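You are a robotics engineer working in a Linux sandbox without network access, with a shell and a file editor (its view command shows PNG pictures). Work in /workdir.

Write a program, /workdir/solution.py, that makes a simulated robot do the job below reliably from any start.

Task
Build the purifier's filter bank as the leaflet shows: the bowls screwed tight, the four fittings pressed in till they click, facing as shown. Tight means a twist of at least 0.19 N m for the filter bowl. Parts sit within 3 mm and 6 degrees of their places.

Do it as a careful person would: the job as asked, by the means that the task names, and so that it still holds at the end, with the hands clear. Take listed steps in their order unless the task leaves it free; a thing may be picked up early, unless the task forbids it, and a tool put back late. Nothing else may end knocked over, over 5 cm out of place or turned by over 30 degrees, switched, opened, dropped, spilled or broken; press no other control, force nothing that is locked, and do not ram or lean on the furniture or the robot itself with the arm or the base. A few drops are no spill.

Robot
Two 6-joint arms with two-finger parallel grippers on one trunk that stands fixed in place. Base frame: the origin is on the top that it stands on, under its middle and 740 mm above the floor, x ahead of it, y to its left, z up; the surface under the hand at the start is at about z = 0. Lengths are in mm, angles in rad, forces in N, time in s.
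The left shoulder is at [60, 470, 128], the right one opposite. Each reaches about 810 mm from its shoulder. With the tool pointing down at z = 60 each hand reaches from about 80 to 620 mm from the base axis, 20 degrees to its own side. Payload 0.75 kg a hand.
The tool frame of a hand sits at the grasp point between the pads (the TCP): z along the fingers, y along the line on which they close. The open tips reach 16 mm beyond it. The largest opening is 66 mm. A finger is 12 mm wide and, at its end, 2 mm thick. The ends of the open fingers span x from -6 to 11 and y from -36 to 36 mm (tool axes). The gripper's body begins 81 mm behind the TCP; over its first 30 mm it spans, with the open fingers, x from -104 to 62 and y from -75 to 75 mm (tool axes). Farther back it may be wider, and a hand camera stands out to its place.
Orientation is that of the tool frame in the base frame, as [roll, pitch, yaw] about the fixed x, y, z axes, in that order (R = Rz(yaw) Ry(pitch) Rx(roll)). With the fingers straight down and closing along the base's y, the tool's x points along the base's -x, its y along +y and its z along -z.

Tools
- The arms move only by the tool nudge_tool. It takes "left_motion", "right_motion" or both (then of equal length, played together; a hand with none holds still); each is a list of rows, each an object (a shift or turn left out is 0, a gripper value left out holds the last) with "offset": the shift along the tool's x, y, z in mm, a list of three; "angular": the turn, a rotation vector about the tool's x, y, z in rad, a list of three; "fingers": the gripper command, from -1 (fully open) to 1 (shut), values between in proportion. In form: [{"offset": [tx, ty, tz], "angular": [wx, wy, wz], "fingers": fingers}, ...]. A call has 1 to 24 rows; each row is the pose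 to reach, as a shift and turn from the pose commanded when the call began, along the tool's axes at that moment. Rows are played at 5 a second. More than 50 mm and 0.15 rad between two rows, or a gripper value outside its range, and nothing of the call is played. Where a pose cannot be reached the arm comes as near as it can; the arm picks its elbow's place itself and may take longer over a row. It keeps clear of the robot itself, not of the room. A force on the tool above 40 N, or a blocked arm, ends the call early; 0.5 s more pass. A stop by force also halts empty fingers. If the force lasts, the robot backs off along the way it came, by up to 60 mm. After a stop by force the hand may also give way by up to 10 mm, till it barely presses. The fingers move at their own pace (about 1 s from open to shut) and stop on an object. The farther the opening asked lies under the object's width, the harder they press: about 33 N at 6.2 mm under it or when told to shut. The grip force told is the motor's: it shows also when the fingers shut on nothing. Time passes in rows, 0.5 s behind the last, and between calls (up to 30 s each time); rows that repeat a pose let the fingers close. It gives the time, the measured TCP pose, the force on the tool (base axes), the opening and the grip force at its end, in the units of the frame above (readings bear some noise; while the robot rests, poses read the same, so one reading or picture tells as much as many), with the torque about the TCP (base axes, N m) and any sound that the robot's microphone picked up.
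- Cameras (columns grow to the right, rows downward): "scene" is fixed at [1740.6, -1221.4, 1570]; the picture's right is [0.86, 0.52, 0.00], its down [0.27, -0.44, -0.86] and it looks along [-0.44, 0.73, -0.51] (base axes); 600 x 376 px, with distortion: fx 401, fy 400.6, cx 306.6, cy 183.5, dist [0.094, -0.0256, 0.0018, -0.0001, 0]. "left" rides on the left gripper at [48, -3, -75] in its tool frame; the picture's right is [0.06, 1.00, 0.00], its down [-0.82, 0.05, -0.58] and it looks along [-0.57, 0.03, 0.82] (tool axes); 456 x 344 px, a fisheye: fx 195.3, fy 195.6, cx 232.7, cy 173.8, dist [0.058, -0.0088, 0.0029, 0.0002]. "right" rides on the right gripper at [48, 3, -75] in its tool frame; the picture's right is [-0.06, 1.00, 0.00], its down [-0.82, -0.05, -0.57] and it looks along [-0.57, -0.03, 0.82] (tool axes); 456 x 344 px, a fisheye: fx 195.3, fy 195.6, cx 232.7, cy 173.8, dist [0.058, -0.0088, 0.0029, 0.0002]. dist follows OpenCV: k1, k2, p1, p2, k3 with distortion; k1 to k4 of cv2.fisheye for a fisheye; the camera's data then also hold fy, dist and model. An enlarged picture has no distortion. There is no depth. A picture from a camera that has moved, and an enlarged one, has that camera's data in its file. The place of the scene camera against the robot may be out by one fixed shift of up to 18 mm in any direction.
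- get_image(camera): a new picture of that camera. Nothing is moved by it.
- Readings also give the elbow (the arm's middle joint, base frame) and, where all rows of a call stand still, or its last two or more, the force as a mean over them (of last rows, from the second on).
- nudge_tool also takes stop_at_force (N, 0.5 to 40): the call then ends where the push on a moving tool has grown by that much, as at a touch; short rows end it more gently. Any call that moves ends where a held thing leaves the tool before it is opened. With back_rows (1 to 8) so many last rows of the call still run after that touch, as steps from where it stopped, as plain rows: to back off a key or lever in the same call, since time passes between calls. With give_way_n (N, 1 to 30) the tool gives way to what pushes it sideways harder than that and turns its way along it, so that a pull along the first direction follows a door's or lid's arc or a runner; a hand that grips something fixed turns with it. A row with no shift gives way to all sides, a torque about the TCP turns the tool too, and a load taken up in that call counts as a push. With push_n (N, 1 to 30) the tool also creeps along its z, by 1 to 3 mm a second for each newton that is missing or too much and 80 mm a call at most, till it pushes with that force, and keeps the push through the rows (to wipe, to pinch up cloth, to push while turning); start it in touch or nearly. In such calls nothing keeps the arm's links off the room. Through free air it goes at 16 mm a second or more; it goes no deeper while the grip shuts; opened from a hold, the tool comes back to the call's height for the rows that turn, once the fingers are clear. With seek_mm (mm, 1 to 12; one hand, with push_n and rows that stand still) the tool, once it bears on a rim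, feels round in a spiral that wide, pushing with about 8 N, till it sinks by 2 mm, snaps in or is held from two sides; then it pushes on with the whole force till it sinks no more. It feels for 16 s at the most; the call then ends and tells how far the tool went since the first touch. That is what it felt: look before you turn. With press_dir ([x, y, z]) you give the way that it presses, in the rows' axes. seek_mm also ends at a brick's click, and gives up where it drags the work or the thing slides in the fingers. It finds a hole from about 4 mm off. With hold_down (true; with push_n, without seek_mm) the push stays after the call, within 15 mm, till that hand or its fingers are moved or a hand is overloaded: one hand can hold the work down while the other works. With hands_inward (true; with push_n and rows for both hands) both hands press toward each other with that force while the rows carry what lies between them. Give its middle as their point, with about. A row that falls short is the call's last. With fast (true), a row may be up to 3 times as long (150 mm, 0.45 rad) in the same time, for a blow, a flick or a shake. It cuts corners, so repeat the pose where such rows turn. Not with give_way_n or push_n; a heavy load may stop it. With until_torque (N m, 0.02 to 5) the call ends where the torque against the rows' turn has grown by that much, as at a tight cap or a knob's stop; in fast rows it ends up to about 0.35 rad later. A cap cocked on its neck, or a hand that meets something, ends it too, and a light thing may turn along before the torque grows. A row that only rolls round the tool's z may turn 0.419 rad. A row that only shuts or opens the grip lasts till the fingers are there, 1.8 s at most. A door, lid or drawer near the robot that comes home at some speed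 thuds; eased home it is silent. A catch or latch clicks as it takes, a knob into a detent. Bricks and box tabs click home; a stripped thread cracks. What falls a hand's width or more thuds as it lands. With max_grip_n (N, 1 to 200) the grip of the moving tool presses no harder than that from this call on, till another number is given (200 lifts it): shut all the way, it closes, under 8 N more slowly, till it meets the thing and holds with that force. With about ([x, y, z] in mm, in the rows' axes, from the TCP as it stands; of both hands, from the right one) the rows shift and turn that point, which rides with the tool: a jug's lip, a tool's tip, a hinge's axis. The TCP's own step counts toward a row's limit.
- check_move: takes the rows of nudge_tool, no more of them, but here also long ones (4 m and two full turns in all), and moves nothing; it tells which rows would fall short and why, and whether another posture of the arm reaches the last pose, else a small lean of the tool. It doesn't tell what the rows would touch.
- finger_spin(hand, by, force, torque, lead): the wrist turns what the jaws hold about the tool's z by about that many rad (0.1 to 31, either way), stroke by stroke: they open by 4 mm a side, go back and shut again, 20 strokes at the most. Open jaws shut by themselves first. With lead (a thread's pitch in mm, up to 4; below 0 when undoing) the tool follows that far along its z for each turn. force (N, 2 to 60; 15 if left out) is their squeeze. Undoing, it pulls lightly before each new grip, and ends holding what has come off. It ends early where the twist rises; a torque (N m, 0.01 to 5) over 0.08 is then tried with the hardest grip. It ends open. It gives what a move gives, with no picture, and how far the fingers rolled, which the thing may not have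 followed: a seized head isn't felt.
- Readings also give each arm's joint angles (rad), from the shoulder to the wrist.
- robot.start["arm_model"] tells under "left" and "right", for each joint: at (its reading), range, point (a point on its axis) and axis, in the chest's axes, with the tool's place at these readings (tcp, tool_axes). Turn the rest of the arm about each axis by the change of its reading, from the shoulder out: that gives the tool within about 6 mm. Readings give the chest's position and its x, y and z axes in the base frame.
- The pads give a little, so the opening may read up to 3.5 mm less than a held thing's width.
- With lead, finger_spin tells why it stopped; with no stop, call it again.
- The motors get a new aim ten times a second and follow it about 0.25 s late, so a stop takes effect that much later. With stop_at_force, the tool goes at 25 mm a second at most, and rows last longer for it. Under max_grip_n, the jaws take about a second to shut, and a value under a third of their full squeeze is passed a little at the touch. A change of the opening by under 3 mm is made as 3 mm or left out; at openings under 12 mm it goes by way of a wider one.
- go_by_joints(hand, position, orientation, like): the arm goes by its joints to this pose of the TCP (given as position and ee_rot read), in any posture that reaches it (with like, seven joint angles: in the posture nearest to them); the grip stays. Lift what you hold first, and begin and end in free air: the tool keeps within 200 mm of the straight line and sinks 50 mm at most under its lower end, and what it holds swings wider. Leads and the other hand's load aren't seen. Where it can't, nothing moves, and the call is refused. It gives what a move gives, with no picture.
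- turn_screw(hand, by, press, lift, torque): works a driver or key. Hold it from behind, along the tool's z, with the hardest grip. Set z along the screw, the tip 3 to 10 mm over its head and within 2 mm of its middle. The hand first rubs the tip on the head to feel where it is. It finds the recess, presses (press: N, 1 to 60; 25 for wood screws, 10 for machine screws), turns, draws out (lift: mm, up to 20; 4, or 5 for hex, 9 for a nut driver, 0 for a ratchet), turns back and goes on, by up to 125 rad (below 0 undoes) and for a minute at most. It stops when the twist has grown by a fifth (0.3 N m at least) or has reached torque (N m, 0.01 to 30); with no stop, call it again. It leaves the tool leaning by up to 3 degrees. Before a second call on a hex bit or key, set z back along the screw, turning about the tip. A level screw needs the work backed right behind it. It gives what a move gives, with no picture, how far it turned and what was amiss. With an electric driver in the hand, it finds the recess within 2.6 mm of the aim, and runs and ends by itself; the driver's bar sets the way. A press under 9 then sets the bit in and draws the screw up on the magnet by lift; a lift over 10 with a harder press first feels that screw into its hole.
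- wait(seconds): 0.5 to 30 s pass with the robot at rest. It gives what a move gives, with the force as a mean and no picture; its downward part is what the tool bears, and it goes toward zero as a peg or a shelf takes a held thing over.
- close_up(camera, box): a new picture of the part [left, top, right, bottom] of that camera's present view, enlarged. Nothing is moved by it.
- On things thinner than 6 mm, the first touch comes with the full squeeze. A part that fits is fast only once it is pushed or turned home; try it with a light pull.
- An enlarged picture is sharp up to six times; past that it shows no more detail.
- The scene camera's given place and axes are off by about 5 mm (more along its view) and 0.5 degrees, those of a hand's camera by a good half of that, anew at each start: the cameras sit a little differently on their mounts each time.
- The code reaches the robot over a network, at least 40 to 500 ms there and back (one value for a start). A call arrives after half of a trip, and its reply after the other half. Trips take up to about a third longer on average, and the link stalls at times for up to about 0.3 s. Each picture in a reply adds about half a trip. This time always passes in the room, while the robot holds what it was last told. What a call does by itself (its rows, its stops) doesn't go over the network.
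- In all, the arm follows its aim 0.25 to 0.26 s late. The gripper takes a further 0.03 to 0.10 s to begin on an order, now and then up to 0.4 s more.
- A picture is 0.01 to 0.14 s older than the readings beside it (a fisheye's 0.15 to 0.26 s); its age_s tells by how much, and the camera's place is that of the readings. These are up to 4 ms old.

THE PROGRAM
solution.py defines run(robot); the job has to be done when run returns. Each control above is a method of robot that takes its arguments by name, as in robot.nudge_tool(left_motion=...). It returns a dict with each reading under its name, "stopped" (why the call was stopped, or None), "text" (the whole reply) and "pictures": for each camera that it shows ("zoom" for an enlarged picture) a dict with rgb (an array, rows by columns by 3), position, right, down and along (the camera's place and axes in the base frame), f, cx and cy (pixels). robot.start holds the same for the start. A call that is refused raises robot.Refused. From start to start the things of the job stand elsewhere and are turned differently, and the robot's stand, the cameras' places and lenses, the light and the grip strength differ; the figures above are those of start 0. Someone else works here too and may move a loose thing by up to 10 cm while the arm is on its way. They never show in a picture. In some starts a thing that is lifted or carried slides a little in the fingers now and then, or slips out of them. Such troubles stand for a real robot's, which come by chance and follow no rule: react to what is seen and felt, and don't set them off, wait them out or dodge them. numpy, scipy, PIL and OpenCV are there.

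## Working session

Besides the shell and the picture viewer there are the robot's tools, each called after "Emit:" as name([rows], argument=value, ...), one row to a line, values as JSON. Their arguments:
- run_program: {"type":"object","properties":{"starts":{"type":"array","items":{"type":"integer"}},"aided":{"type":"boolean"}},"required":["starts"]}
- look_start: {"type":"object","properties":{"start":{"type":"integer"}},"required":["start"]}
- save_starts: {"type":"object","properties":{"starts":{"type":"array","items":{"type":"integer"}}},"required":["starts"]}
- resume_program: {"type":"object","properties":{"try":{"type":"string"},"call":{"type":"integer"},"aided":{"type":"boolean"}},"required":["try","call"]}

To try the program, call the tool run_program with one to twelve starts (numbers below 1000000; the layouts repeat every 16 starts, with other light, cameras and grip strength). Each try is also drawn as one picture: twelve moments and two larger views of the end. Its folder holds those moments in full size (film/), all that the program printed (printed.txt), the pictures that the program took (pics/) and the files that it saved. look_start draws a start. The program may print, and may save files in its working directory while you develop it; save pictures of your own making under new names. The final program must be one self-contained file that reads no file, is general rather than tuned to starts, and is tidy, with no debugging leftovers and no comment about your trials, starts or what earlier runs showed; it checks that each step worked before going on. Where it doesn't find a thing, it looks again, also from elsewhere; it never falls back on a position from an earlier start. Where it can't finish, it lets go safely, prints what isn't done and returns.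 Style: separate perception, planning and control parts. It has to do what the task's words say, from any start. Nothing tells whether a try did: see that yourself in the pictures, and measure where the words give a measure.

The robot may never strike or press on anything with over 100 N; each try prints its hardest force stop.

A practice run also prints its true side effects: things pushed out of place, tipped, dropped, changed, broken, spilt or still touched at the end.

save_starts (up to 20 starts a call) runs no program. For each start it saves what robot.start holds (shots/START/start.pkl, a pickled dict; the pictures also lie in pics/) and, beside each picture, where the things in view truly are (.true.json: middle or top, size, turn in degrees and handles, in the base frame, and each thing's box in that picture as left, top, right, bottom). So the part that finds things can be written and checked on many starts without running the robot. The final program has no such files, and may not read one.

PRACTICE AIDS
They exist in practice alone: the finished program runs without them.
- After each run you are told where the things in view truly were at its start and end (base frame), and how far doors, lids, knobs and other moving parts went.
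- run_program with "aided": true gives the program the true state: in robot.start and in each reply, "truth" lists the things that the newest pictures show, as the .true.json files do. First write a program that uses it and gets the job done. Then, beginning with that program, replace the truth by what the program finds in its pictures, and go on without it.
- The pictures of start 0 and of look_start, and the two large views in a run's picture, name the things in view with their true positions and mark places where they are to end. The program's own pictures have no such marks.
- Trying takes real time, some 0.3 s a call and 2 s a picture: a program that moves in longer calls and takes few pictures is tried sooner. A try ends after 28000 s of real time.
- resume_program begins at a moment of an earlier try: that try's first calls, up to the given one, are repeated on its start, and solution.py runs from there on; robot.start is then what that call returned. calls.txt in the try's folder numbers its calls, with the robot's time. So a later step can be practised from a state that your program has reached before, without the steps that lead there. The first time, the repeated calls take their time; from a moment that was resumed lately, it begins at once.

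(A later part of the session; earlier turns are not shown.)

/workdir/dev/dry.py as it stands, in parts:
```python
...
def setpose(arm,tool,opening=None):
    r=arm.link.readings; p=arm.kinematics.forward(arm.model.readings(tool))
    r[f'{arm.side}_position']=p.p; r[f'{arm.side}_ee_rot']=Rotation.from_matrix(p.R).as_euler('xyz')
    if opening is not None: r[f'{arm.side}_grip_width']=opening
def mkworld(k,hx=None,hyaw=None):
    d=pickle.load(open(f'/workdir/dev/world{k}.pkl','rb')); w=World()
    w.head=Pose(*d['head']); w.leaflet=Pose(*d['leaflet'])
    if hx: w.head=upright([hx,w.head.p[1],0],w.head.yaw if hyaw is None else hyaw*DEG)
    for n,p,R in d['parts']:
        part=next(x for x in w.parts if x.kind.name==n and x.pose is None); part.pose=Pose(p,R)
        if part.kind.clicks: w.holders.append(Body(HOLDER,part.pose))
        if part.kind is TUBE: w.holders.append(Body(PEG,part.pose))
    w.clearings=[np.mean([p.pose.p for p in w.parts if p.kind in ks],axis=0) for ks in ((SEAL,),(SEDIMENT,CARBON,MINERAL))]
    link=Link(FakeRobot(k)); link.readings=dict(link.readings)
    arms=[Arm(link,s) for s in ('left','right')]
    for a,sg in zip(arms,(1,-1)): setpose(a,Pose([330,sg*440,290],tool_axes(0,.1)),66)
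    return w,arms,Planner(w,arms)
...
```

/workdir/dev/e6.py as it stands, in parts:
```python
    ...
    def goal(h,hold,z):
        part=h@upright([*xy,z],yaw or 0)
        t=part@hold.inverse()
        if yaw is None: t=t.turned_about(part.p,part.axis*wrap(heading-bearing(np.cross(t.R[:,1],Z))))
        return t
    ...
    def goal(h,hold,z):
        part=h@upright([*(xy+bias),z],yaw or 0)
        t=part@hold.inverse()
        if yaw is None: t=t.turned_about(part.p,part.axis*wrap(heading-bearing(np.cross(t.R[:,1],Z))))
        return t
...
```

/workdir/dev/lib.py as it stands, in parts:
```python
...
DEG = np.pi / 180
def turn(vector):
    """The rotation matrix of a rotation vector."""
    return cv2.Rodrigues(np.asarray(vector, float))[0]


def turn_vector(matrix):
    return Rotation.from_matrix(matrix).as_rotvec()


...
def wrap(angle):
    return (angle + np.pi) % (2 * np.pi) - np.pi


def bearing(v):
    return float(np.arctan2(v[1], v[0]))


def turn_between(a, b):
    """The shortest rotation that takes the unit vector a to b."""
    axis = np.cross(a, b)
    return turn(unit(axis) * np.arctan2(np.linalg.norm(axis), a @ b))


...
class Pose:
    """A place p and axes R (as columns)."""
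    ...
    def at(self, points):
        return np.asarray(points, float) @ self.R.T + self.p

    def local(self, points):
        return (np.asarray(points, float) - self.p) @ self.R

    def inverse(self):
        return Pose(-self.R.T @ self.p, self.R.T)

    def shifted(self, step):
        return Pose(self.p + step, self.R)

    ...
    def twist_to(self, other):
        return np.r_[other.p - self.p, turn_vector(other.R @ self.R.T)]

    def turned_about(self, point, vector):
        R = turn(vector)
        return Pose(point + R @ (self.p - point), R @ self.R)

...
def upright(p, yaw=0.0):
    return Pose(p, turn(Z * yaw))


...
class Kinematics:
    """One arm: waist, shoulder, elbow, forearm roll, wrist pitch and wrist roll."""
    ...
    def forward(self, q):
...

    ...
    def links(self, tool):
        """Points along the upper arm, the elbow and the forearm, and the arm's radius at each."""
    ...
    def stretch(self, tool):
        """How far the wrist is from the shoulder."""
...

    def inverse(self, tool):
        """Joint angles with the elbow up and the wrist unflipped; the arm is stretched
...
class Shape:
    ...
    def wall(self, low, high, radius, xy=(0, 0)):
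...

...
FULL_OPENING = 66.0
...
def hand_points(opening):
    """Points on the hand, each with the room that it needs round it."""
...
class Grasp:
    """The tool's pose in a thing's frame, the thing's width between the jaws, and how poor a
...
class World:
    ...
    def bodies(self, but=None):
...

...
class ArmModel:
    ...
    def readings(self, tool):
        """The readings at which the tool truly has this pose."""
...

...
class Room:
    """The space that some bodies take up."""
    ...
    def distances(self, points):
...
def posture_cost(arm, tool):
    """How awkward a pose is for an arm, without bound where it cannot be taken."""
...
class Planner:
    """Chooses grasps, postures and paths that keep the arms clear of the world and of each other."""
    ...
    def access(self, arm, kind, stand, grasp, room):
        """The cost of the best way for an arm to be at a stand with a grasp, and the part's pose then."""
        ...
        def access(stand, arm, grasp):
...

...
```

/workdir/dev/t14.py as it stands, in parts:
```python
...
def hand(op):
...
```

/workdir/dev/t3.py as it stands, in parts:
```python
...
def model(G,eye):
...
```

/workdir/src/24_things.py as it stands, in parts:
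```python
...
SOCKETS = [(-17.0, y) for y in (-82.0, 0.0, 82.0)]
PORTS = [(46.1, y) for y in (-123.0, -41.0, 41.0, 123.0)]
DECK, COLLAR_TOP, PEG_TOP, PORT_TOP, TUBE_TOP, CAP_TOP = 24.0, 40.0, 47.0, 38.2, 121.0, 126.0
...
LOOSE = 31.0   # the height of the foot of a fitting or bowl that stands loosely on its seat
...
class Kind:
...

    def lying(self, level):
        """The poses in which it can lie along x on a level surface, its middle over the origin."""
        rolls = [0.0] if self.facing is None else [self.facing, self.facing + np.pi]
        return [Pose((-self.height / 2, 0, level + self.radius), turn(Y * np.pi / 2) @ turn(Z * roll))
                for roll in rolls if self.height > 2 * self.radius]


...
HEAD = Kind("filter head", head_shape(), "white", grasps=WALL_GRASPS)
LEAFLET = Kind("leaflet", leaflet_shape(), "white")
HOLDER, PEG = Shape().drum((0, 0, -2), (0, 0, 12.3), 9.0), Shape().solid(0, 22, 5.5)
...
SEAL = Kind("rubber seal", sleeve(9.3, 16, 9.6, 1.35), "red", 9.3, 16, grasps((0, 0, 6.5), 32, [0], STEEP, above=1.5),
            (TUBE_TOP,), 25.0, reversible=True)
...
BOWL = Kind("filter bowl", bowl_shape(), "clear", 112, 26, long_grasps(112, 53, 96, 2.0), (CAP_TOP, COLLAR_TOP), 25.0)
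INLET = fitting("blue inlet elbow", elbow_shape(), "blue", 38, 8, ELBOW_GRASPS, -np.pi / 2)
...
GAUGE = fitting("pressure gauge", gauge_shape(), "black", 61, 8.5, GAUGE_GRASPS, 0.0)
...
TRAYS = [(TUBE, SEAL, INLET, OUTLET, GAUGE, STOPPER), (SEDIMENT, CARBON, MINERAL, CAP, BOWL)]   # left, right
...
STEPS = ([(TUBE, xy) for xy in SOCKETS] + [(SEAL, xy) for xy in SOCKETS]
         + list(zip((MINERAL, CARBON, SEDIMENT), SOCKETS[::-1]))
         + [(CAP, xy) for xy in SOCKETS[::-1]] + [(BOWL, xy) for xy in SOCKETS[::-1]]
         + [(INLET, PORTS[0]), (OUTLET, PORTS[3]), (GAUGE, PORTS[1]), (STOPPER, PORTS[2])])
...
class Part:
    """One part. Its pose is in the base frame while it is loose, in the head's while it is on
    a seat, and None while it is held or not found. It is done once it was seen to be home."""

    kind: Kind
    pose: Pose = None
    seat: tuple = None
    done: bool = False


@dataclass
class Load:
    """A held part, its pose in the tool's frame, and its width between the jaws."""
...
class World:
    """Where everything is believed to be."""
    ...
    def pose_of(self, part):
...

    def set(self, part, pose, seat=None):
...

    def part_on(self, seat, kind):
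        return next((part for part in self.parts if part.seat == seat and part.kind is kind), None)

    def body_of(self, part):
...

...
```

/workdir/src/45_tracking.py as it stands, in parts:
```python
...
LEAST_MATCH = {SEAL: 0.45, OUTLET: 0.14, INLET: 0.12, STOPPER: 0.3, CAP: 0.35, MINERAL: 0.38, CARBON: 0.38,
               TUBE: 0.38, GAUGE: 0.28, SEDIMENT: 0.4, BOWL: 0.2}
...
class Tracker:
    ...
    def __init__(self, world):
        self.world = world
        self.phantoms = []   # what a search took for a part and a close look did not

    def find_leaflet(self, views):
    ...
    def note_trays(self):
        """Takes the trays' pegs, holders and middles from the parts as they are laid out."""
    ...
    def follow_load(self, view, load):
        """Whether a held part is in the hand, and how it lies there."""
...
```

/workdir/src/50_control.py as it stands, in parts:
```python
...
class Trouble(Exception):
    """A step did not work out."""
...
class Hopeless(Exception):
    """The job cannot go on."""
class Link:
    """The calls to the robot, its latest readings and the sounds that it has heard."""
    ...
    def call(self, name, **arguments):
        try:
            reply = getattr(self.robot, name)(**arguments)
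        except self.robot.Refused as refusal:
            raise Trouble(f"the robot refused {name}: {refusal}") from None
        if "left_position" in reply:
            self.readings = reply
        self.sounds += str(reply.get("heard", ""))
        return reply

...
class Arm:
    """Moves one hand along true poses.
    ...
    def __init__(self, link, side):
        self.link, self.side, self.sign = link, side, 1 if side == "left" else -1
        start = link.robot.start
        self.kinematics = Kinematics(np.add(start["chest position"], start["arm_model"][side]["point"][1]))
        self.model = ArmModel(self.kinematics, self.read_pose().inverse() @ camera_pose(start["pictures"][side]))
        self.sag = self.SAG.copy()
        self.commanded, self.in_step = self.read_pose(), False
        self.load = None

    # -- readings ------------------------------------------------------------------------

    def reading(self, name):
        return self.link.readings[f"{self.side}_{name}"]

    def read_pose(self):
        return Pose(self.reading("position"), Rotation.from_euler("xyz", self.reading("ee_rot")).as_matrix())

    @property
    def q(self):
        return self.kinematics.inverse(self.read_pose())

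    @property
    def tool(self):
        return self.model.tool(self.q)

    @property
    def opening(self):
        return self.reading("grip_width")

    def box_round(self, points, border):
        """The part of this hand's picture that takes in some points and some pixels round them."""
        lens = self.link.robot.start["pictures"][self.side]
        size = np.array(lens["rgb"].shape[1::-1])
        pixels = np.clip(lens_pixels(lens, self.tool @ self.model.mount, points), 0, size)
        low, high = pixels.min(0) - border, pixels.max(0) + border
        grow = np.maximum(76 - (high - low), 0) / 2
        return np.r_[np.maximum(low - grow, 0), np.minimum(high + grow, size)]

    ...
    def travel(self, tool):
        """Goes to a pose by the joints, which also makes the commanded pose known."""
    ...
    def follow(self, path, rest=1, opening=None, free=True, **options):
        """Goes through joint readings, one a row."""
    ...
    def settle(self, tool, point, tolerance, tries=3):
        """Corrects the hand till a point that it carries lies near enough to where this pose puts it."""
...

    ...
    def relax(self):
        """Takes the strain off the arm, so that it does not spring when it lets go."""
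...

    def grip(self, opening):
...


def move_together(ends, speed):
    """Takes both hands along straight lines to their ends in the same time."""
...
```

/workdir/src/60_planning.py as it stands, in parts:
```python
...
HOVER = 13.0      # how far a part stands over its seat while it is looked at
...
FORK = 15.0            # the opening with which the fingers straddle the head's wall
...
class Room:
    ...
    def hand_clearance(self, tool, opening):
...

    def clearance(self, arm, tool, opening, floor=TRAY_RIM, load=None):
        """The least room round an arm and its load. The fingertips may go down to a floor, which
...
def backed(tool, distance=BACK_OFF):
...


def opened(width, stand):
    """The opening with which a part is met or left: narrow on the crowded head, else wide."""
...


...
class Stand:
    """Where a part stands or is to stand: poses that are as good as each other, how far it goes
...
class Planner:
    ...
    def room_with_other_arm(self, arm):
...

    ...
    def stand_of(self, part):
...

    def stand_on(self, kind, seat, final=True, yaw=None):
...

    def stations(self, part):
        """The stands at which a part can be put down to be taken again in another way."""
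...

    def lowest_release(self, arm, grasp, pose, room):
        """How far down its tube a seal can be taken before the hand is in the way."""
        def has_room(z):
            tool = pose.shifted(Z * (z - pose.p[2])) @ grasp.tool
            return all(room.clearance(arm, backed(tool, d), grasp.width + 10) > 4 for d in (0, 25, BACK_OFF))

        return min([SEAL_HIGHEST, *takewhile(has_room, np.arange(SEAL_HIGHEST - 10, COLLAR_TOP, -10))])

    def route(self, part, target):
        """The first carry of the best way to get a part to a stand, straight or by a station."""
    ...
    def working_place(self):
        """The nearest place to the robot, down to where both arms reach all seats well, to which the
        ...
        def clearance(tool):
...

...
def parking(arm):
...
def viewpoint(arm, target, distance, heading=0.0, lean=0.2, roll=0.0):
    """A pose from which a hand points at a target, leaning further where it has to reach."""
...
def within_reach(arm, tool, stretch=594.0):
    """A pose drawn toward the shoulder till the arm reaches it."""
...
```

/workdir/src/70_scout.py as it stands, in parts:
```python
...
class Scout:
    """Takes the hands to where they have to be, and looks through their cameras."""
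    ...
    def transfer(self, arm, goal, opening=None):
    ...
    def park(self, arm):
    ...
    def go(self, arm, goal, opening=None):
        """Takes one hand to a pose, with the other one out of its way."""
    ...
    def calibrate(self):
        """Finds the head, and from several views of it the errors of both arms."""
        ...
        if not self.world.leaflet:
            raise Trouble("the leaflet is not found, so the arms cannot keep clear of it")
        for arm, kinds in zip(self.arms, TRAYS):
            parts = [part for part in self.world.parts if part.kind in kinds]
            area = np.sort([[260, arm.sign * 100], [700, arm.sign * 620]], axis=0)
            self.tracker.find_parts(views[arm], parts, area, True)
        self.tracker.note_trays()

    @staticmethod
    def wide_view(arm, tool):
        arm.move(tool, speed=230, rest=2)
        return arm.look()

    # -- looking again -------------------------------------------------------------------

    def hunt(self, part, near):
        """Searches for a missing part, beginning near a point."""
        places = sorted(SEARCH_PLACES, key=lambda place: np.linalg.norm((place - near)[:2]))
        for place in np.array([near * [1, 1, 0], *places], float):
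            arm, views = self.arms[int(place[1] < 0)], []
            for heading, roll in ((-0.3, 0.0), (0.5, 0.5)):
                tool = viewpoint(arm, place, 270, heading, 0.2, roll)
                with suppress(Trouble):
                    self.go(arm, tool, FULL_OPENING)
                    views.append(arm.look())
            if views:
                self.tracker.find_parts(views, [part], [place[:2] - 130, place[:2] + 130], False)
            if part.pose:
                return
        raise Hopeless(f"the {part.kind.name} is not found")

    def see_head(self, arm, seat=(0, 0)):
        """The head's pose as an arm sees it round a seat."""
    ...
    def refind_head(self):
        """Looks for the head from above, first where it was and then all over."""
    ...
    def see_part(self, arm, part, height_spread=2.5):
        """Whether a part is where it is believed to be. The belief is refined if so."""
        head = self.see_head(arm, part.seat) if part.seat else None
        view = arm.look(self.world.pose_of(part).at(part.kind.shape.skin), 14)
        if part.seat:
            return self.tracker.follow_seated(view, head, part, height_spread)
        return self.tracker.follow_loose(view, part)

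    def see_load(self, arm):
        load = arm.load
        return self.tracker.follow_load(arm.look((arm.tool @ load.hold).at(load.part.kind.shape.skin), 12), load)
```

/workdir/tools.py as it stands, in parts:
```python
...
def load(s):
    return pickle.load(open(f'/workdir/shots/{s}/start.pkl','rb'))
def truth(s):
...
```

```bash
cd /workdir; cat > src/80_skills.py <<'E'
# ======================================================================================
# Skills: handling
# ======================================================================================

NEAR = 30.0          # how far a hand stands back for its last look before a grasp
SEAL_GRIP = 30.6     # the opening that holds a seal and leaves it round enough for its tube
TIGHT = 0.30         # the twist in N m to which a bowl is tightened
ROLL_FRICTION = 0.10


def grips(arm, width):
    return width - 4.5 < arm.opening < width + 2


class Insertion:
    """Takes a held part down onto a seat. Heights and offsets are those of the part's foot."""

    TRIES = 14
    # Where a blocked part is tried next, round the place at which the seat was seen.
    ASIDE = [(0, 0, 0)] * 4 + [(r * np.cos(a), r * np.sin(a), 0) for r, a in zip([1.4] * 5 + [2.6] * 5, 2.5 * np.arange(10))]

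    def __init__(self, scout, arm, seat, pose):
        self.scout, self.arm, self.seat, self.kind = scout, arm, seat, arm.load.part.kind
        self.place = upright((*seat, 0), (scout.world.head.inverse() @ pose).yaw)
        self.frame = scout.world.head @ self.place

    def look(self):
        self.scout.check_load(self.arm)
        self.frame = self.scout.see_head(self.arm, self.seat) @ self.place

    def tool(self, z, aside=(0, 0, 0)):
        return self.frame @ Pose(np.add(Z * z, aside)) @ self.arm.load.hold.inverse()

    @property
    def foot(self):
        return self.frame.local(self.arm.tool.at(self.arm.load.hold.p))

    def line_up(self, entry, aside):
        """Brings the foot close over the place at which it enters."""
        for z in (8, 4, 3, 3):
            self.arm.move(self.tool(entry + z, aside), speed=40)
            note('  hover', z, self.foot - Z * entry - aside)  #dev
            if z < 8 and np.linalg.norm((self.foot - aside)[:2]) < 0.7:
                return

    def thread(self, entry):
        """Lowers the part till its foot has passed a height. An arm that is blocked stays too high."""
        bias = np.zeros(3)
        for attempt, aside in enumerate(np.array(self.ASIDE)):
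            if attempt % 2 == 0:
                self.arm.move(self.tool(entry + HOVER - 3), speed=60, rest=2)
                self.look()
            self.line_up(entry, aside + bias)
            self.arm.move(self.tool(entry - 7, aside + bias), speed=25, free=False)
            if self.kind is SEAL:
                self.scout.check_load(self.arm)
            note('  TRY', self.kind.name, attempt, self.foot - Z * entry, 'aim', aside + bias, 'F', self.arm.reading('wrist_force'))  #dev
            if self.foot[2] < entry - 2.5:
                return
            bias = np.clip(bias - 0.6 * (self.foot - aside) * [1, 1, 0], -2.5, 2.5)
            self.arm.move(self.tool(entry + 8, self.foot * [1, 1, 0]), speed=50, free=False)
        raise Trouble(f"the {self.kind.name} does not go onto its seat")

    def lower(self, z):
        self.arm.move(self.tool(z), speed=50, free=False)
        note('  low', z, self.foot, 'F', self.arm.reading('wrist_force'))  #dev

    def press(self):
        """Presses the part home, ever harder. Tells whether it got there."""
        kind, link = self.kind, self.arm.link
        link.sounds = ""
        for force in kind.pushes:
            with suppress(Stopped):
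                self.arm.press(self.tool(0, self.foot), self.frame.at(self.foot), force)
            note('  press', force, self.foot, 'F', self.arm.reading('wrist_force'), link.sounds)  #dev
            if link.sounds if kind.clicks else self.foot[2] < kind.home + 1.5:
                return True
        return not kind.clicks


class Fitter:
    """Picks parts up, puts them in place, tightens bowls and slides the head."""

    def __init__(self, scout):
        self.scout, self.world, self.planner = scout, scout.world, scout.planner

    def carry(self, move):
        """Takes a part to its target. One that is on its target's seat already is only set right there."""
        arm, source = move.arm, self.planner.stand_of(move.part)
        self.take(move, source)
        if source.seat and source.seat == move.target.seat and move.pose.p[2] < move.part.kind.entries[-1] - 2:
            stand, pose = self.planner.landing(arm, [move.target]) or (move.target, move.target.poses[0])
            insertion = Insertion(self.scout, arm, stand.seat, pose)
            insertion.look()
            self.leave_on_seat(insertion, stand)
        else:
            arm.move(arm.tool.shifted(Z * source.rise), speed=60, rest=2, free=False)
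            self.scout.check_load(arm)
            self.deliver(arm, move.target)

    def take(self, move, stand):
        arm, part, grasp = move.arm, move.part, move.grasp
        self.world.set(part, move.pose, part.seat)

        def tool():
            return self.world.pose_of(part) @ grasp.tool

        self.scout.go(arm, backed(tool()), opened(grasp.width, stand))
        for distance in (NEAR, 3):
            if not self.scout.see_part(arm, part):
                self.scout.confirm(arm, part)
                raise Trouble(f"the {part.kind.name} was hard to see")
            arm.move(backed(tool(), distance), speed=70, rest=2)
        arm.settle(tool(), tool().p, 1.2)
        note('  at grasp', tool().twist_to(arm.tool)[:3])  #dev
        arm.grip(SEAL_GRIP if part.kind is SEAL else 0)
        note('  gripped', arm.opening, arm.reading('finger_force'), tool().twist_to(arm.tool)[:3])  #dev
        if not grips(arm, grasp.width):
            arm.grip(opened(grasp.width, stand))
            raise Trouble(f"the {part.kind.name} is not between the fingers")
        hold = arm.tool.inverse() @ self.world.pose_of(part)
        middle = hold.at(grasp.tool.p)
        squared = turn_vector(turn_between(hold.R @ grasp.tool.R[:, 1], Y))
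        arm.load = Load(part, hold.turned_about(middle, squared).shifted(-middle * Y), grasp.width)
        self.world.lose(part, arm.tool.p)

    def deliver(self, arm, target):
        """Puts an arm's load on a target, or on a station if it is held so that it cannot get there."""
        part = arm.load.part
        landing = self.planner.landing(arm, [target]) or self.planner.landing(arm, self.planner.stations(part))
        if not landing:
            self.lay_down(arm)
            raise Trouble(f"the {part.kind.name} was held askew")
        stand, pose = landing
        self.scout.go(arm, pose.shifted(Z * stand.rise) @ arm.load.hold.inverse())
        if stand.seat:
            insertion = Insertion(self.scout, arm, stand.seat, pose)
            insertion.look()
            for entry in part.kind.entries:
                insertion.thread(entry)
            self.leave_on_seat(insertion, stand)
        else:
            self.scout.check_load(arm)
            arm.move(*[pose.shifted(Z * z) @ arm.load.hold.inverse() for z in (20, 6)], speed=50)
            arm.move(pose.shifted(-2 * Z) @ arm.load.hold.inverse(), speed=25, free=False)
            self.let_go(arm, stand, pose)
            self.scout.confirm(arm, part)

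    def leave_on_seat(self, insertion, stand):
        """Takes a part that has entered its seat all the way down, lets go, and checks where it is."""
        arm, kind = insertion.arm, insertion.kind
        load, home = arm.load, True
        if kind is SEAL:
            pose = self.world.head @ insertion.place
            with suppress(Stopped):
                insertion.lower(self.planner.lowest_release(arm, Grasp(load.hold.inverse(), load.width), pose))
        else:
            insertion.lower(LOOSE - 1 if kind.clicks or kind is BOWL else kind.home - 1)
            home = stand.final and kind is not BOWL and insertion.press()
        z = kind.home if home else insertion.foot[2]
        self.let_go(arm, stand, self.world.head @ insertion.place.shifted(Z * z))
        self.scout.confirm(arm, load.part)
        load.part.done = home and (kind is SEAL or load.part.pose.p[2] < kind.home + 2.5)

    def let_go(self, arm, stand, pose):
        load = arm.load
        arm.relax()
        arm.grip(opened(load.width, stand))
        arm.load = None
        self.world.set(load.part, pose, stand.seat)
        arm.move(backed(arm.tool), speed=80, rest=2, free=False)

    def lay_down(self, arm):
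        """Lowers a load just as it is held onto free table in front of the head, and lets go."""
        load = arm.load
        pose = arm.tool @ load.hold
        skin = pose.at(load.part.kind.shape.skin)
        step = self.world.head.at((125, arm.sign * 70, 0)) - [*skin.mean(0)[:2], skin[:, 2].min()]
        tool = within_reach(arm, arm.tool.shifted(step))
        points, _ = hand_points(round(arm.opening))
        tool = tool.shifted(Z * max(0.0, 2 - tool.at(points)[:, 2].min()))
        self.scout.go(arm, tool.shifted(Z * 45))
        arm.move(tool, speed=40, free=False)
        self.let_go(arm, Stand([]), tool @ load.hold)
        self.world.lose(load.part, tool.p)

    # -- screwing ------------------------------------------------------------------------

    def tighten(self, part):
        """Screws a bowl down, stroke by stroke, till it takes the twist that it needs."""
        stroke = self.planner.stroke(part)
        if not stroke:
            raise Trouble("neither hand can turn the filter bowl")
        arm, grasp, first, last = stroke
        head, z = self.world.head, float(np.clip(part.pose.p[2], BOWL.home, 33))
        note('stroke', arm.side, round(np.arccos(-grasp.tool.axis[2]) / DEG), round((first - last) / DEG))  #dev

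        def tools(start, end, step, sink=0.0):
            yaws = np.linspace(start, end, int(abs(end - start) / step) + 2)
            return [head @ upright((*part.seat, z - sink), yaw) @ grasp.tool for yaw in yaws]

        self.scout.go(arm, backed(tools(first, first, 1)[0]), FULL_OPENING)
        turned, yaw = 0.0, first
        while turned < 1500 * DEG:
            head = self.scout.see_head(arm, part.seat)
            way_back = tools(yaw, first, 0.1)
            arm.move(way_back[0], speed=70)
            arm.follow([arm.model.readings(tool) for tool in way_back], rest=2)
            head = self.scout.see_head(arm, part.seat)
            start = tools(first, first, 1)[0]
            arm.settle(start, start.p, 1.0)
            arm.grip(0)
            if not grips(arm, grasp.width):
                raise Trouble("the filter bowl is not between the fingers")
            yaw, twist, log = first, 0.0, []
            while yaw > last + 0.01 and twist < TIGHT:
                onward = max(last, yaw - (20 if twist < 0.1 else 5) * DEG)
                arm.follow([arm.model.readings(tool) for tool in tools(yaw, onward, 0.09, 3.0)[1:]], rest=0, free=False)
                turned, yaw = turned + yaw - onward, onward
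                twist = arm.twist - ROLL_FRICTION
                log.append(round(twist, 2))  #dev
            note('  turned', round(turned / DEG), 'z', round(z, 1), log, arm.opening)  #dev
            arm.relax()
            arm.grip(FULL_OPENING)
            z = max(BOWL.home, z - 3.0 * (first - yaw) / (2 * np.pi))
            part.pose = upright((*part.seat, z))
            if twist >= TIGHT:
                break
        arm.move(backed(arm.tool), speed=80, rest=2, free=False)
        self.scout.confirm(arm, part)
        part.done = twist >= TIGHT and part.pose.p[2] < BOWL.home + 2.5

    # -- shifting the head ---------------------------------------------------------------

    def slide_head(self, goal):
        """Slides the head to a pose, with the fingers of both hands astride its back wall."""
        forks = dict(zip(self.scout.arms, self.planner.forks(goal) or ()))
        if not forks:
            raise Trouble("the hands have no room to slide the filter head")
        for arm, fork in forks.items():
            self.scout.transfer(arm, backed(self.world.head @ fork.tool), FORK)
        for arm, fork in forks.items():
            tool = self.scout.see_head(arm, (0, arm.sign * 80)) @ fork.tool
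            arm.move(backed(tool, 22), speed=70)
            arm.settle(backed(tool, 22), tool.p, 1.5)
            arm.move(tool, speed=50)
        ends = {arm: goal @ fork.tool for arm, fork in forks.items()}
        slack = {arm: goal.R[:, 0] * np.clip((end.p - arm.tool.p) @ goal.R[:, 0], -6, 6) for arm, end in ends.items()}
        move_together({arm: end.shifted(slack[arm]) for arm, end in ends.items()}, 40)
        self.world.head = goal
        move_together(ends, 40)
        move_together({arm: backed(end) for arm, end in ends.items()}, 70)
        self.scout.see_head(self.scout.arms[0], (0, 80))

    # -- getting out of trouble ----------------------------------------------------------

    def back_out(self, arm):
        """Takes a hand clear of what it is at, noting a load that has slipped out."""
        load = arm.load
        if load and not grips(arm, load.width):
            self.world.lose(load.part, arm.tool.p)
            arm.load = load = None
        if load:
            foot = self.world.head.local(arm.tool.at(load.hold.p))
            clear = max(load.part.kind.entries) + HOVER if np.all(np.abs(foot[:2]) < (70, 150)) else 40
            if foot[2] < clear:
                arm.move(arm.tool.shifted(Z * (clear - foot[2])), speed=50, free=False)
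        elif self.planner.room().hand_clearance(arm.tool, arm.opening) < 10 or arm.tool.p[2] < 60:
            if arm.reading("finger_force") > 5:
                arm.grip(arm.opening + 12)
            arm.move(backed(arm.tool), speed=60, free=False)
E
cat > src/90_job.py <<'E'
# ======================================================================================
# The job
# ======================================================================================

# Once the bowls are on, the hand that reaches these fittings on their tray no longer reaches
# their ports. So they wait loosely in their ports till it is their turn to be pressed in.
SET_READY = [(INLET, PORTS[0]), (GAUGE, PORTS[1])]
ATTEMPTS = 9


class Job:
    """Works through the leaflet's steps, and takes up again what goes wrong."""

    def __init__(self, robot):
        link = Link(robot)
        self.world, self.arms = World(), [Arm(link, "left"), Arm(link, "right")]
        self.scout = Scout(self.world, self.arms)
        self.fitter, self.planner = Fitter(self.scout), self.scout.planner
        self.home = self.working_place = None

    def build(self):
        self.scout.calibrate()
        self.scout.survey()
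        self.home = self.world.head
        self.persist("finding the parts", self.find_parts)
        self.working_place = self.planner.working_place()
        for final, steps in ((False, SET_READY), (True, STEPS)):
            for kind, seat in steps:
                note('=== STEP', kind.name, seat[1], final)  #dev
                self.keep_head_at(self.working_place, 22, 7 * DEG)
                self.persist(f"fitting the {kind.name}", self.advance, kind, seat, final)

    def persist(self, what, action, *arguments, attempts=ATTEMPTS):
        """Repeats an action till it tells that there is no more to do."""
        for _ in range(attempts):
            try:
                if action(*arguments):
                    return
            except Trouble as trouble:
                print(f"While {what}: {trouble}.")
                self.recover(trouble)
        raise Hopeless(f"{what} does not work out")

    def recover(self, trouble):
        for arm in self.arms:
            with suppress(Trouble):
                self.fitter.back_out(arm)
        if isinstance(trouble, HeadLost):
            self.scout.refind_head()

    def find_parts(self):
        held = [arm.load.part for arm in self.arms if arm.load]
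        for part in self.world.parts:
            if not part.pose and part not in held:
                self.scout.hunt(part)
        return True

    def keep_head_at(self, goal, shift, yaw):
        """Slides the head toward or away from the robot, and turns it, if it is too far from a pose."""
        def slide():
            head = self.world.head
            if abs(head.p[0] - goal.p[0]) < shift and abs(wrap(head.yaw - goal.yaw)) < yaw:
                return True
            note('slide from', head.p, round(head.yaw / DEG, 1), 'to', goal.p, round(goal.yaw / DEG, 1))  #dev
            self.fitter.slide_head(upright((goal.p[0], head.p[1], 0), goal.yaw))
            return False

        with suppress(Hopeless):
            self.persist("sliding the head", slide, attempts=3)

    def advance(self, kind, seat, final):
        """Does the next thing that brings a part of some kind onto a seat."""
        there = self.world.part_on(seat, kind)
        if there and (there.done or not final and kind.faces_right(there.pose)):
            return True
        self.find_parts()
        target = self.planner.stand_on(kind, seat, final)
        holder = next((arm for arm in self.arms if arm.load), None)
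        if holder:
            self.fitter.deliver(holder, target)
        elif there and kind is BOWL and there.pose.p[2] < COLLAR_TOP - 2:
            self.fitter.tighten(there)
        else:
            parts = [there] if there else [part for part in self.world.parts if part.kind is kind and not part.done]
            move = min((self.planner.route(part, target) for part in parts), key=lambda move: move.cost)
            if not move.arm:
                raise Hopeless(f"there is no way to get the {kind.name} to its seat")
            note('MOVE', round(move.cost, 1), move.arm.side, move.pose.p.round(), '->', move.target.seat, 'hd/lean', [round(a / DEG) for t in [move.pose @ move.grasp.tool] for a in (bearing(t.axis), np.arccos(-t.axis[2]))])  #dev
            self.fitter.carry(move)
        return False

    def tidy_up(self):
        """Puts down what is still held, puts the head back where it stood, and takes the hands clear."""
        for arm in self.arms:
            if arm.load:
                with suppress(Trouble):
                    self.fitter.lay_down(arm)
        if self.home:
            self.keep_head_at(self.home, 22, 12 * DEG)
        for arm in self.arms:
            with suppress(Trouble):
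                self.scout.park(arm)

    def report(self):
        missing = [f"{kind.name} ({'port' if kind.clicks else 'socket'} {(PORTS if kind.clicks else SOCKETS).index(seat) + 1})"
                   for kind, seat in STEPS if not getattr(self.world.part_on(seat, kind), "done", False)]
        print("Not done: " + ", ".join(missing) + "." if missing else "The filter bank is built.")


def run(robot):
    job = Job(robot)
    try:
        job.build()
    except (Trouble, Hopeless) as trouble:
        print(f"Giving up: {trouble}.")
    job.tidy_up()
    job.report()
E
python3 - <<'E'
def sub(path,old,new,count=1):
    s=open(path).read(); assert old in s,(path,old); open(path,'w').write(s.replace(old,new,count))
p='/workdir/src/24_things.py'
sub(p,'''    def lying(self, level):''','''    def faces_right(self, pose, tolerance=25 * DEG):
        return self.facing is None or abs(wrap(pose.yaw - self.facing)) < tolerance

    def lying(self, level):''')
sub(p,'''    a seat, and None while it is held or not found. It is done once it was seen to be home."""
''','''    a seat, and None while it is held or not found; then it is likely to be near some point. It is
    done once it was felt and seen to be home."""
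''')
sub(p,'''    done: bool = False
''','''    done: bool = False
    near: np.ndarray = None
''')
sub(p,'''    def part_on(self''','''    @staticmethod
    def lose(part, near):
        part.pose, part.seat, part.done, part.near = None, None, False, near

    def part_on(self''')
p='/workdir/src/70_scout.py'
sub(p,'''    def hunt(self, part, near):
        """Searches for a missing part, beginning near a point."""
''','''    def hunt(self, part):
        """Searches for a missing part, beginning where it is likely to be."""
        near = np.array([470, 330 if part.kind in TRAYS[0] else -400, 0]) if part.near is None else part.near
''')
sub(p,'''        view = arm.look(self.world.pose_of(part).at(part.kind.shape.skin), 14)
''','''        skin = self.world.pose_of(part).at(part.kind.shape.skin)
        view = arm.look(np.vstack([skin + Z * z * height_spread for z in (-2, 2)]), 14)
''')
sub(p,'''    def see_load(self, arm):
        load = arm.load
        return self.tracker.follow_load(arm.look((arm.tool @ load.hold).at(load.part.kind.shape.skin), 12), load)''',
'''    def confirm(self, arm, part):
        """Makes sure that a part is where it is believed to be, if need be from other sides."""
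        if self.see_part(arm, part):
            return
        middle = self.world.pose_of(part).at(part.kind.middle)
        for heading in (0.0, 0.7, -0.5):
            with suppress(Trouble):
                self.go(arm, viewpoint(arm, middle, 110 + part.kind.height / 2, heading, 0.15))
            if self.see_part(arm, part, 20 if part.kind is SEAL and part.seat else 4):
                return
        if not part.seat:
            self.tracker.doubt(part)
        self.world.lose(part, middle)
        raise Trouble(f"the {part.kind.name} is not where it should be")

    def check_load(self, arm):
        """Sees how the held part lies in the hand."""
        load = arm.load
        seen = self.tracker.follow_load(arm.look((arm.tool @ load.hold).at(load.part.kind.shape.skin), 12), load)
        if not seen and (load.part.kind is SEAL or not arm.grips(load.width)):
            arm.load = None
            self.world.lose(load.part, arm.tool.p)
            raise Trouble(f"the {load.part.kind.name} has slipped out")''')
p='/workdir/src/45_tracking.py'
sub(p,'''        self.phantoms = []   # what a search took for a part and a close look did not
''','''        self.doubted = []    # the places at which a close look did not find a part
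        self.phantoms = []   # those at which that happened twice

    def doubt(self, part):
        body = self.world.body_of(part)
        if any(np.linalg.norm(body.pose.p - point) < 10 for point in self.doubted):
            self.phantoms.append(body)
        self.doubted.append(body.pose.p)
''')
p='/workdir/src/80_skills.py'
s=open(p).read()
s=s.replace('''def grips(arm, width):
    return width - 4.5 < arm.opening < width + 2


''','').replace('grips(arm, grasp.width)','arm.grips(grasp.width)').replace('grips(arm, load.width)','arm.grips(load.width)').replace('    TRIES = 14\n','')
open(p,'w').write(s)
p='/workdir/src/50_control.py'
sub(p,'''    def box_round(''','''    @property
    def twist(self):
        """The torque in N m that resists a clockwise turn about the upright, from the wrist's roll."""
        axis = self.read_pose().axis
        return float(np.dot(self.reading("ft_torque"), axis) / axis[2])

    def grips(self, width):
        return width - 4.5 < self.opening < width + 2

    def box_round(''')
p='/workdir/src/60_planning.py'
sub(p,'''    def lowest_release(self, arm, grasp, pose, room):
        """How far down its tube a seal can be taken before the hand is in the way."""
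''','''    def lowest_release(self, arm, grasp, pose, room=None):
        """How far down its tube a seal can be taken before the hand is in the way."""
        room = room or self.room()

''')
E
cat > build.py <<'E'
"""build.py [dev]: joins src/*.py into solution.py; with 'dev' the #dev lines stay and the recorder is appended."""
import sys,glob
parts=[open(f).read().strip('\n') for f in sorted(glob.glob('/workdir/src/*.py'))]
text='\n\n\n'.join(parts)+'\n'
open('/workdir/dev/lib.py','w').write(text+'\n\ndef note(*a): pass\n')
if len(sys.argv)>1:
    text+='\n\n'+open('/workdir/dev/recorder.py').read()
    for extra in sys.argv[2:]: text+='\n\n'+open(extra).read()
    text+='\n\nrun=recorded(run)\n'
else: text=''.join(l for l in text.splitlines(True) if '#dev' not in l)
open('/workdir/solution.py','w').write(text)
compile(text,'solution.py','exec')
E
cat > dev/recorder.py <<'E'
import pickle, time, traceback, builtins
np.set_printoptions(suppress=True,linewidth=220,precision=1)
LOG=[]; OUT=open('out.txt','w'); ARMS=[]; VIEWS=[]; FITS=[]; T0=time.time(); NOW=[0.]
def say(*a):
    builtins.print(f'[{len(LOG)} {NOW[0]:.0f}s]',*a,file=OUT,flush=True)
note=say
def print(*a):
    say('PRINT',*a)
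    if not str(a[0]).startswith('While'): builtins.print(*a)
_call=Link.call
def _logged(self,name,**k):
    t=time.time(); r=_call(self,name,**k); NOW[0]=r.get('time',NOW[0])
    LOG.append((name,k,{a:b for a,b in r.items() if a not in('pictures','text')},{a.side:(a.commanded.p,a.commanded.R) for a in ARMS},time.time()-t))
    if r.get('stopped'): say('STOPPED',name,r['stopped'])
    extra=[l for l in r['text'].split('\n') if l and not l.startswith(('time','left_','right_','chest','left joints','right joints','taken')) and 'times; it has' not in l]
    if extra: say('TEXT',extra)
    return r
Link.call=_logged
_init=Arm.__init__
def _init2(self,*a,**k): _init(self,*a,**k); ARMS.append(self)
Arm.__init__=_init2
_look=Arm.look
def _look2(self,*a,**k):
    v=_look(self,*a,**k)
    VIEWS.append(dict(call=len(LOG),side=self.side,png=cv2.imencode('.png',v.rgb.astype(np.uint8))[1],f=v.f,cx=v.centre[0],cy=v.centre[1],p=v.pose.p,R=v.pose.R,q=v.q,tool=(v.tool.p,v.tool.R),opening=self.opening,truth=LOG[-1][2].get('truth')))
    v.index=len(VIEWS)-1
    return v
Arm.look=_look2
SHAPES={id(k.shape):k.name for k in (HEAD,LEAFLET,*LEAST_MATCH)}; SHAPES[id(HOLDER)]='HOLDER'; SHAPES[id(PEG)]='PEG'
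_locate=locate
def locate(view,body,others=(),*a,**k):
    prior=body.pose; fit=_locate(view,body,others,*a,**k)
    FITS.append(dict(view=view.index,who=traceback.extract_stack(limit=2)[0].name,name=SHAPES.get(id(body.shape)),prior=(prior.p,prior.R),spread=body.spread,pose=(body.pose.p,body.pose.R),count=fit.count,share=fit.share,others=[(SHAPES.get(id(o.shape)),o.pose.p,o.pose.R) for o in others]))
    return fit
def dump():
    pickle.dump(dict(log=LOG,views=VIEWS,fits=FITS,errors={a.side:a.model.errors for a in ARMS},mounts={a.side:(a.model.nominal_mount.p,a.model.nominal_mount.R) for a in ARMS}),open('log.pkl','wb'))
    say('real time',round(time.time()-T0),'cpu',round(time.process_time()),'pictures',len(VIEWS))
def tr(r,name): return [t for t in r['truth'] if t['name']==name]
def recorded(f):
    def g(robot):
        try: f(robot)
        except Exception: say(traceback.format_exc()); builtins.print('EXCEPTION')
        dump()
    return g
E
cat > dev/fake.py <<'E'
"""runs the whole job against a kinematic fake: fake.py start.."""
import sys,time,pickle,types,os
sys.path[:0]=['/workdir','/workdir/dev']
import lib
from lib import *
from tools import load
np.set_printoptions(suppress=True,linewidth=200,precision=1)
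class Fake:
    class Refused(Exception): pass
    def __init__(s,k):
        s.start=load(k); s.r=dict(s.start); s.t=0; s.calls=0; s.pics=0; s.least={}
        s.kin={d:Kinematics(np.add(s.start['chest position'],s.start['arm_model'][d]['point'][1])) for d in ('left','right')}
        s.cmd={d:Pose(s.r[d+'_position'],Rotation.from_euler('xyz',s.r[d+'_ee_rot']).as_matrix()) for d in s.kin}
        s.q={d:s.kin[d].inverse(s.cmd[d]) for d in s.kin}
    def to(s,d,pose):
        s.cmd[d]=pose; aim=s.kin[d].inverse(pose)+Arm.SAG
        assert s.kin[d].stretch(pose)<604,('reach',s.kin[d].stretch(pose))
        s.q[d]=np.clip(s.q[d],aim-Arm.BAND,aim+Arm.BAND); p=s.kin[d].forward(s.q[d])
        s.r[d+'_position']=p.p; s.r[d+'_ee_rot']=Rotation.from_matrix(p.R).as_euler('xyz')
    def reply(s,dt): s.t+=dt; s.calls+=1; s.r.update(stopped=None,time=s.t); return dict(s.r)
    def go_by_joints(s,hand,position,orientation): s.to(hand,Pose(position,Rotation.from_euler('xyz',orientation).as_matrix())); return s.reply(2)
    def nudge_tool(s,**k):
        for d in s.kin:
            base=s.cmd[d]; last=base
            for row in k.get(d+'_motion',[]):
                p=base@Pose(row['offset'],turn(row['angular'])); tw=last.twist_to(p); last=p
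                assert np.linalg.norm(tw[:3])<50 and np.linalg.norm(tw[3:])<.15
                s.to(d,p); n=len(k[d+'_motion'])
                if 'fingers' in row: s.r[d+'_grip_width']=33*(1-row['fingers']) or s.width-1.3
        return s.reply(.8+.2*n)
def main(k):
    robot=Fake(k); job=Job(robot); w=job.world; d=pickle.load(open(f'/workdir/dev/world{k}.pkl','rb')); sc=job.scout
    def calib():
        w.head=Pose(*d['head'])
        for a in job.arms: a.travel(parking(a))
    def survey():
        w.leaflet=Pose(*d['leaflet'])
        for n,p,R in d['parts']: next(x for x in w.parts if x.kind.name==n and x.pose is None).pose=Pose(p,R)
        sc.tracker.note_trays()
    def pic(r):
        def f(*a,**k): robot.pics+=1; robot.t+=.5; return r(*a)
        return f
    sc.calibrate=calib; sc.survey=survey; sc.see_head=pic(lambda *a:w.head); sc.see_part=pic(lambda *a:True); sc.check_load=pic(lambda *a:None)
    take=job.fitter.take; tighten=job.fitter.tighten; count=[0]
    def take2(m,s): robot.width=m.grasp.width; take(m,s)
    def tighten2(p): robot.width=53; count[0]=0; tighten(p); p.done=True
    job.fitter.take=take2; job.fitter.tighten=tighten2
    def twist(self): count[0]+=1; return .5 if count[0]>46 else .1
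    Arm.twist=property(twist)
    def press(self,*a): self.link.sounds='snap'
    Arm.press=press
    path=job.planner.path
    def path2(arm,goal,op):
        qs=path(arm,goal,op); room=job.planner.room_with_other_arm(arm)
        c=[room.clearance(arm,arm.model.tool(q),max(op,arm.opening),load=arm.load) for q in qs]
        if min(c)<min(c[0],c[-1],12)-1.5 or min(c)<3 or len(qs)>45: print('   path',arm.side,len(qs),'clear',round(min(c),1),round(c[0],1),round(c[-1],1),last[0])
        return qs
    job.planner.path=path2; last=[None]
    def note(*a):
        if a[0].startswith('==='): last[0]=a[1:3]
        if VERB and a[0].startswith(('MOVE','slide','===','stroke')) or a[0]=='MOVE' and a[1]>5 or a[0].startswith('slide'): print(last[0],*a)
    lib.note=note; t=time.time()
    try: job.build()
    except (Trouble,Hopeless) as e: print('GIVE UP',last[0],e)
    job.tidy_up(); job.report(); print(k,'sim',round(robot.t),'calls',robot.calls,'pics',robot.pics,'cpu',round(time.time()-t),flush=True)
for k in sys.argv[1:]:
    VERB=k.endswith('v'); main(int(k.strip('v')))
E
python3 build.py; cd dev; export OMP_NUM_THREADS=1 OPENBLAS_NUM_THREADS=1; timeout 550 python3 fake.py 0 9 2>&1 | tail -50
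```

```text
('blue inlet elbow', -123.0) MOVE 7.6 left [524. 362.   6.] -> (46.1, 41.0) hd/lean [-84, 25]
While fitting the filter bowl: the right arm has no clear way.
While fitting the filter bowl: the right arm has no clear way.
While fitting the filter bowl: the right arm has no clear way.
While fitting the filter bowl: the right arm has no clear way.
While fitting the filter bowl: the right arm has no clear way.
While fitting the filter bowl: the right arm has no clear way.
While fitting the filter bowl: the right arm has no clear way.
While fitting the filter bowl: the right arm has no clear way.
GIVE UP ('filter bowl', 0.0) fitting the filter bowl does not work out
Not done: filter bowl (socket 2), filter bowl (socket 1), blue inlet elbow (port 1), yellow outlet elbow (port 4), pressure gauge (port 2), red stopper (port 3).
0 sim 701 calls 343 pics 152 cpu 25
('blue inlet elbow', -123.0) slide from [537.8  25.5   0. ] 4.7 to [425.   25.5   0. ] 0.0
   path left 18 clear 9.7 66.3 15.5 ('blue inlet elbow', -123.0)
('blue inlet elbow', -123.0) MOVE 11.1 left [610. 431.   6.] -> (46.1, 41.0) hd/lean [-78, 35]
   path left 14 clear 5.6 38.3 8.0 ('blue inlet elbow', -123.0)
('core tube', -82.0) MOVE 5.4 left [456. 257.   4.] -> (-17.0, 0.0) hd/lean [-30, 25]
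   path left 19 clear 7.3 12.6 19.4 ('core tube', -82.0)
GIVE UP ('rubber seal', -82.0) there is no way to get the rubber seal to its seat
('rubber seal', -82.0) slide from [425.   25.5   0. ] 0.0 to [537.8  25.5   0. ] 4.7
Not done: rubber seal (socket 1), rubber seal (socket 2), rubber seal (socket 3), mineral cartridge (socket 3), carbon cartridge (socket 2), sediment cartridge (socket 1), end cap (socket 3), end cap (socket 2), end cap (socket 1), filter bowl (socket 3), filter bowl (socket 2), filter bowl (socket 1), blue inlet elbow (port 1), yellow outlet elbow (port 4), pressure gauge (port 2), red stopper (port 3).
9 sim 289 calls 132 pics 62 cpu 17
```

```bash
cd /workdir/dev; cat > why.py <<'E'
from lib import *
def why(world,arm,tool,opening,load=None,but=None,extra=()):
    out=[]; pts,needs=hand_points(round(opening)); links,radii=arm.kinematics.links(tool)
    names={id(k.shape):k.name for k in (HEAD,LEAFLET,*LEAST_MATCH)}
    for b in world.bodies(but)+list(extra):
        r=Room([b]); d=r.distances(tool.at(pts))-needs; n=names.get(id(b.shape),'other')
        out.append((round(d.min(),1),n,'hand',pts[d.argmin()].round().tolist()))
        d=r.distances(links)-radii; out.append((round(d.min(),1),n,'link',int(d.argmin())))
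        if load: out.append((round(r.distances((tool@load.hold).at(load.part.kind.shape.skin)).min(),1),n,'load',0))
    return sorted(out,key=lambda o:o[0])[:2]
E
cat > t33.py <<'E'
import sys; sys.argv=['x']
from fake import *
import fake
from why import why
fake.VERB=False
P=Planner.path
def path(self,arm,goal,op):
    try: return P(self,arm,goal,op)
    except Trouble:
        print('start',arm.tool.p,arm.q,why(self.world,arm,arm.tool,max(op,arm.opening),arm.load)); print('goal',goal.p,arm.model.readings(goal),why(self.world,arm,goal,max(op,arm.opening),arm.load)); raise Hopeless('x')
Planner.path=path
R=Planner.route
def route(self,part,target):
    m=R(self,part,target)
    if not m.arm:
        room=self.room(part)
        print(part.kind.name,part.pose.p)
        for arm in self.arms:
            for g in part.kind.grasps:
                print(arm.side,round(np.arccos(-g.tool.axis[2])/DEG),[round(self.access(arm,part.kind,s,g,room)[0],1) for s in [self.stand_of(part),target]+self.stations(part)[:5]])
        arm=self.arms[0]
        for pose in target.poses:
            t=pose@g.tool
            if posture_cost(arm,t)<9: print(round(bearing(t.axis)/DEG),why(self.world,arm,t,41,but=part)[0],why(self.world,arm,backed(t),41,but=part)[0])
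        raise Hopeless('y')
    return m
Planner.route=route
main(0); main(9)
E
python3 t33.py 2>&1 | grep -v "^Not done" | tail -50
```

```text
('blue inlet elbow', -123.0) MOVE 7.6 left [524. 362.   6.] -> (46.1, 41.0) hd/lean [-84, 25]
start [388.7 -51.3 180.7] [ 0.9  0.3  1.4 -0.   1.   0. ] [(np.float64(22.4), 'filter bowl', 'hand', [8.0, 35.0, 16.0]), (np.float64(23.1), 'leaflet', 'link', 9)]
goal [408.8 -38.4 187.5] [ 0.8  0.9  0.2  0.2  2.  -1.6] [(np.float64(26.8), 'leaflet', 'link', 5), (np.float64(29.9), 'filter bowl', 'hand', [8.0, -33.0, 16.0])]
GIVE UP ('filter bowl', 0.0) x
0 sim 701 calls 343 pics 152 cpu 22
('blue inlet elbow', -123.0) slide from [537.8  25.5   0. ] 4.7 to [425.   25.5   0. ] 0.0
   path left 18 clear 9.7 66.3 15.5 ('blue inlet elbow', -123.0)
('blue inlet elbow', -123.0) MOVE 11.1 left [610. 431.   6.] -> (46.1, 41.0) hd/lean [-78, 35]
   path left 14 clear 5.6 38.3 8.0 ('blue inlet elbow', -123.0)
('core tube', -82.0) MOVE 5.4 left [456. 257.   4.] -> (-17.0, 0.0) hd/lean [-30, 25]
   path left 19 clear 7.3 12.6 19.4 ('core tube', -82.0)
rubber seal [535.6 262.    4. ]
left 5 [np.float64(1.1), inf, inf]
left 15 [np.float64(1.1), inf, inf]
left 25 [np.float64(1.2), inf, inf]
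left 33 [np.float64(1.6), inf, inf]
left 40 [np.float64(1.9), inf, inf]
right 5 [inf, np.float64(0.8), inf]
right 15 [inf, np.float64(0.5), inf]
right 25 [inf, np.float64(0.5), inf]
right 33 [inf, np.float64(0.5), inf]
right 40 [inf, np.float64(0.8), inf]
-110 (np.float64(-5.6), 'leaflet', 'link', 8) (np.float64(4.6), 'leaflet', 'link', 8)
-100 (np.float64(-9.1), 'leaflet', 'link', 8) (np.float64(-2.9), 'leaflet', 'link', 8)
-90 (np.float64(-2.6), 'leaflet', 'link', 8) (np.float64(0.8), 'leaflet', 'link', 10)
-80 (np.float64(-6.7), 'leaflet', 'link', 10) (np.float64(9.2), 'leaflet', 'link', 9)
-70 (np.float64(1.0), 'leaflet', 'link', 11) (np.float64(7.6), 'leaflet', 'link', 11)
-60 (np.float64(-5.7), 'leaflet', 'link', 11) (np.float64(2.9), 'leaflet', 'link', 12)
-50 (np.float64(-3.1), 'leaflet', 'link', 12) (np.float64(5.3), 'leaflet', 'link', 13)
-40 (np.float64(-10.5), 'leaflet', 'link', 12) (np.float64(0.7), 'leaflet', 'link', 13)
-30 (np.float64(-8.7), 'leaflet', 'link', 13) (np.float64(-4.8), 'leaflet', 'link', 14)
-20 (np.float64(-16.7), 'leaflet', 'link', 13) (np.float64(-4.6), 'leaflet', 'link', 14)
-10 (np.float64(-22.6), 'leaflet', 'link', 13) (np.float64(-10.4), 'leaflet', 'link', 15)
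0 (np.float64(-28.0), 'leaflet', 'link', 13) (np.float64(-16.2), 'leaflet', 'link', 15)
GIVE UP ('rubber seal', -82.0) y
('rubber seal', -82.0) slide from [425.   25.5   0. ] 0.0 to [537.8  25.5   0. ] 4.7
9 sim 289 calls 132 pics 62 cpu 16
```

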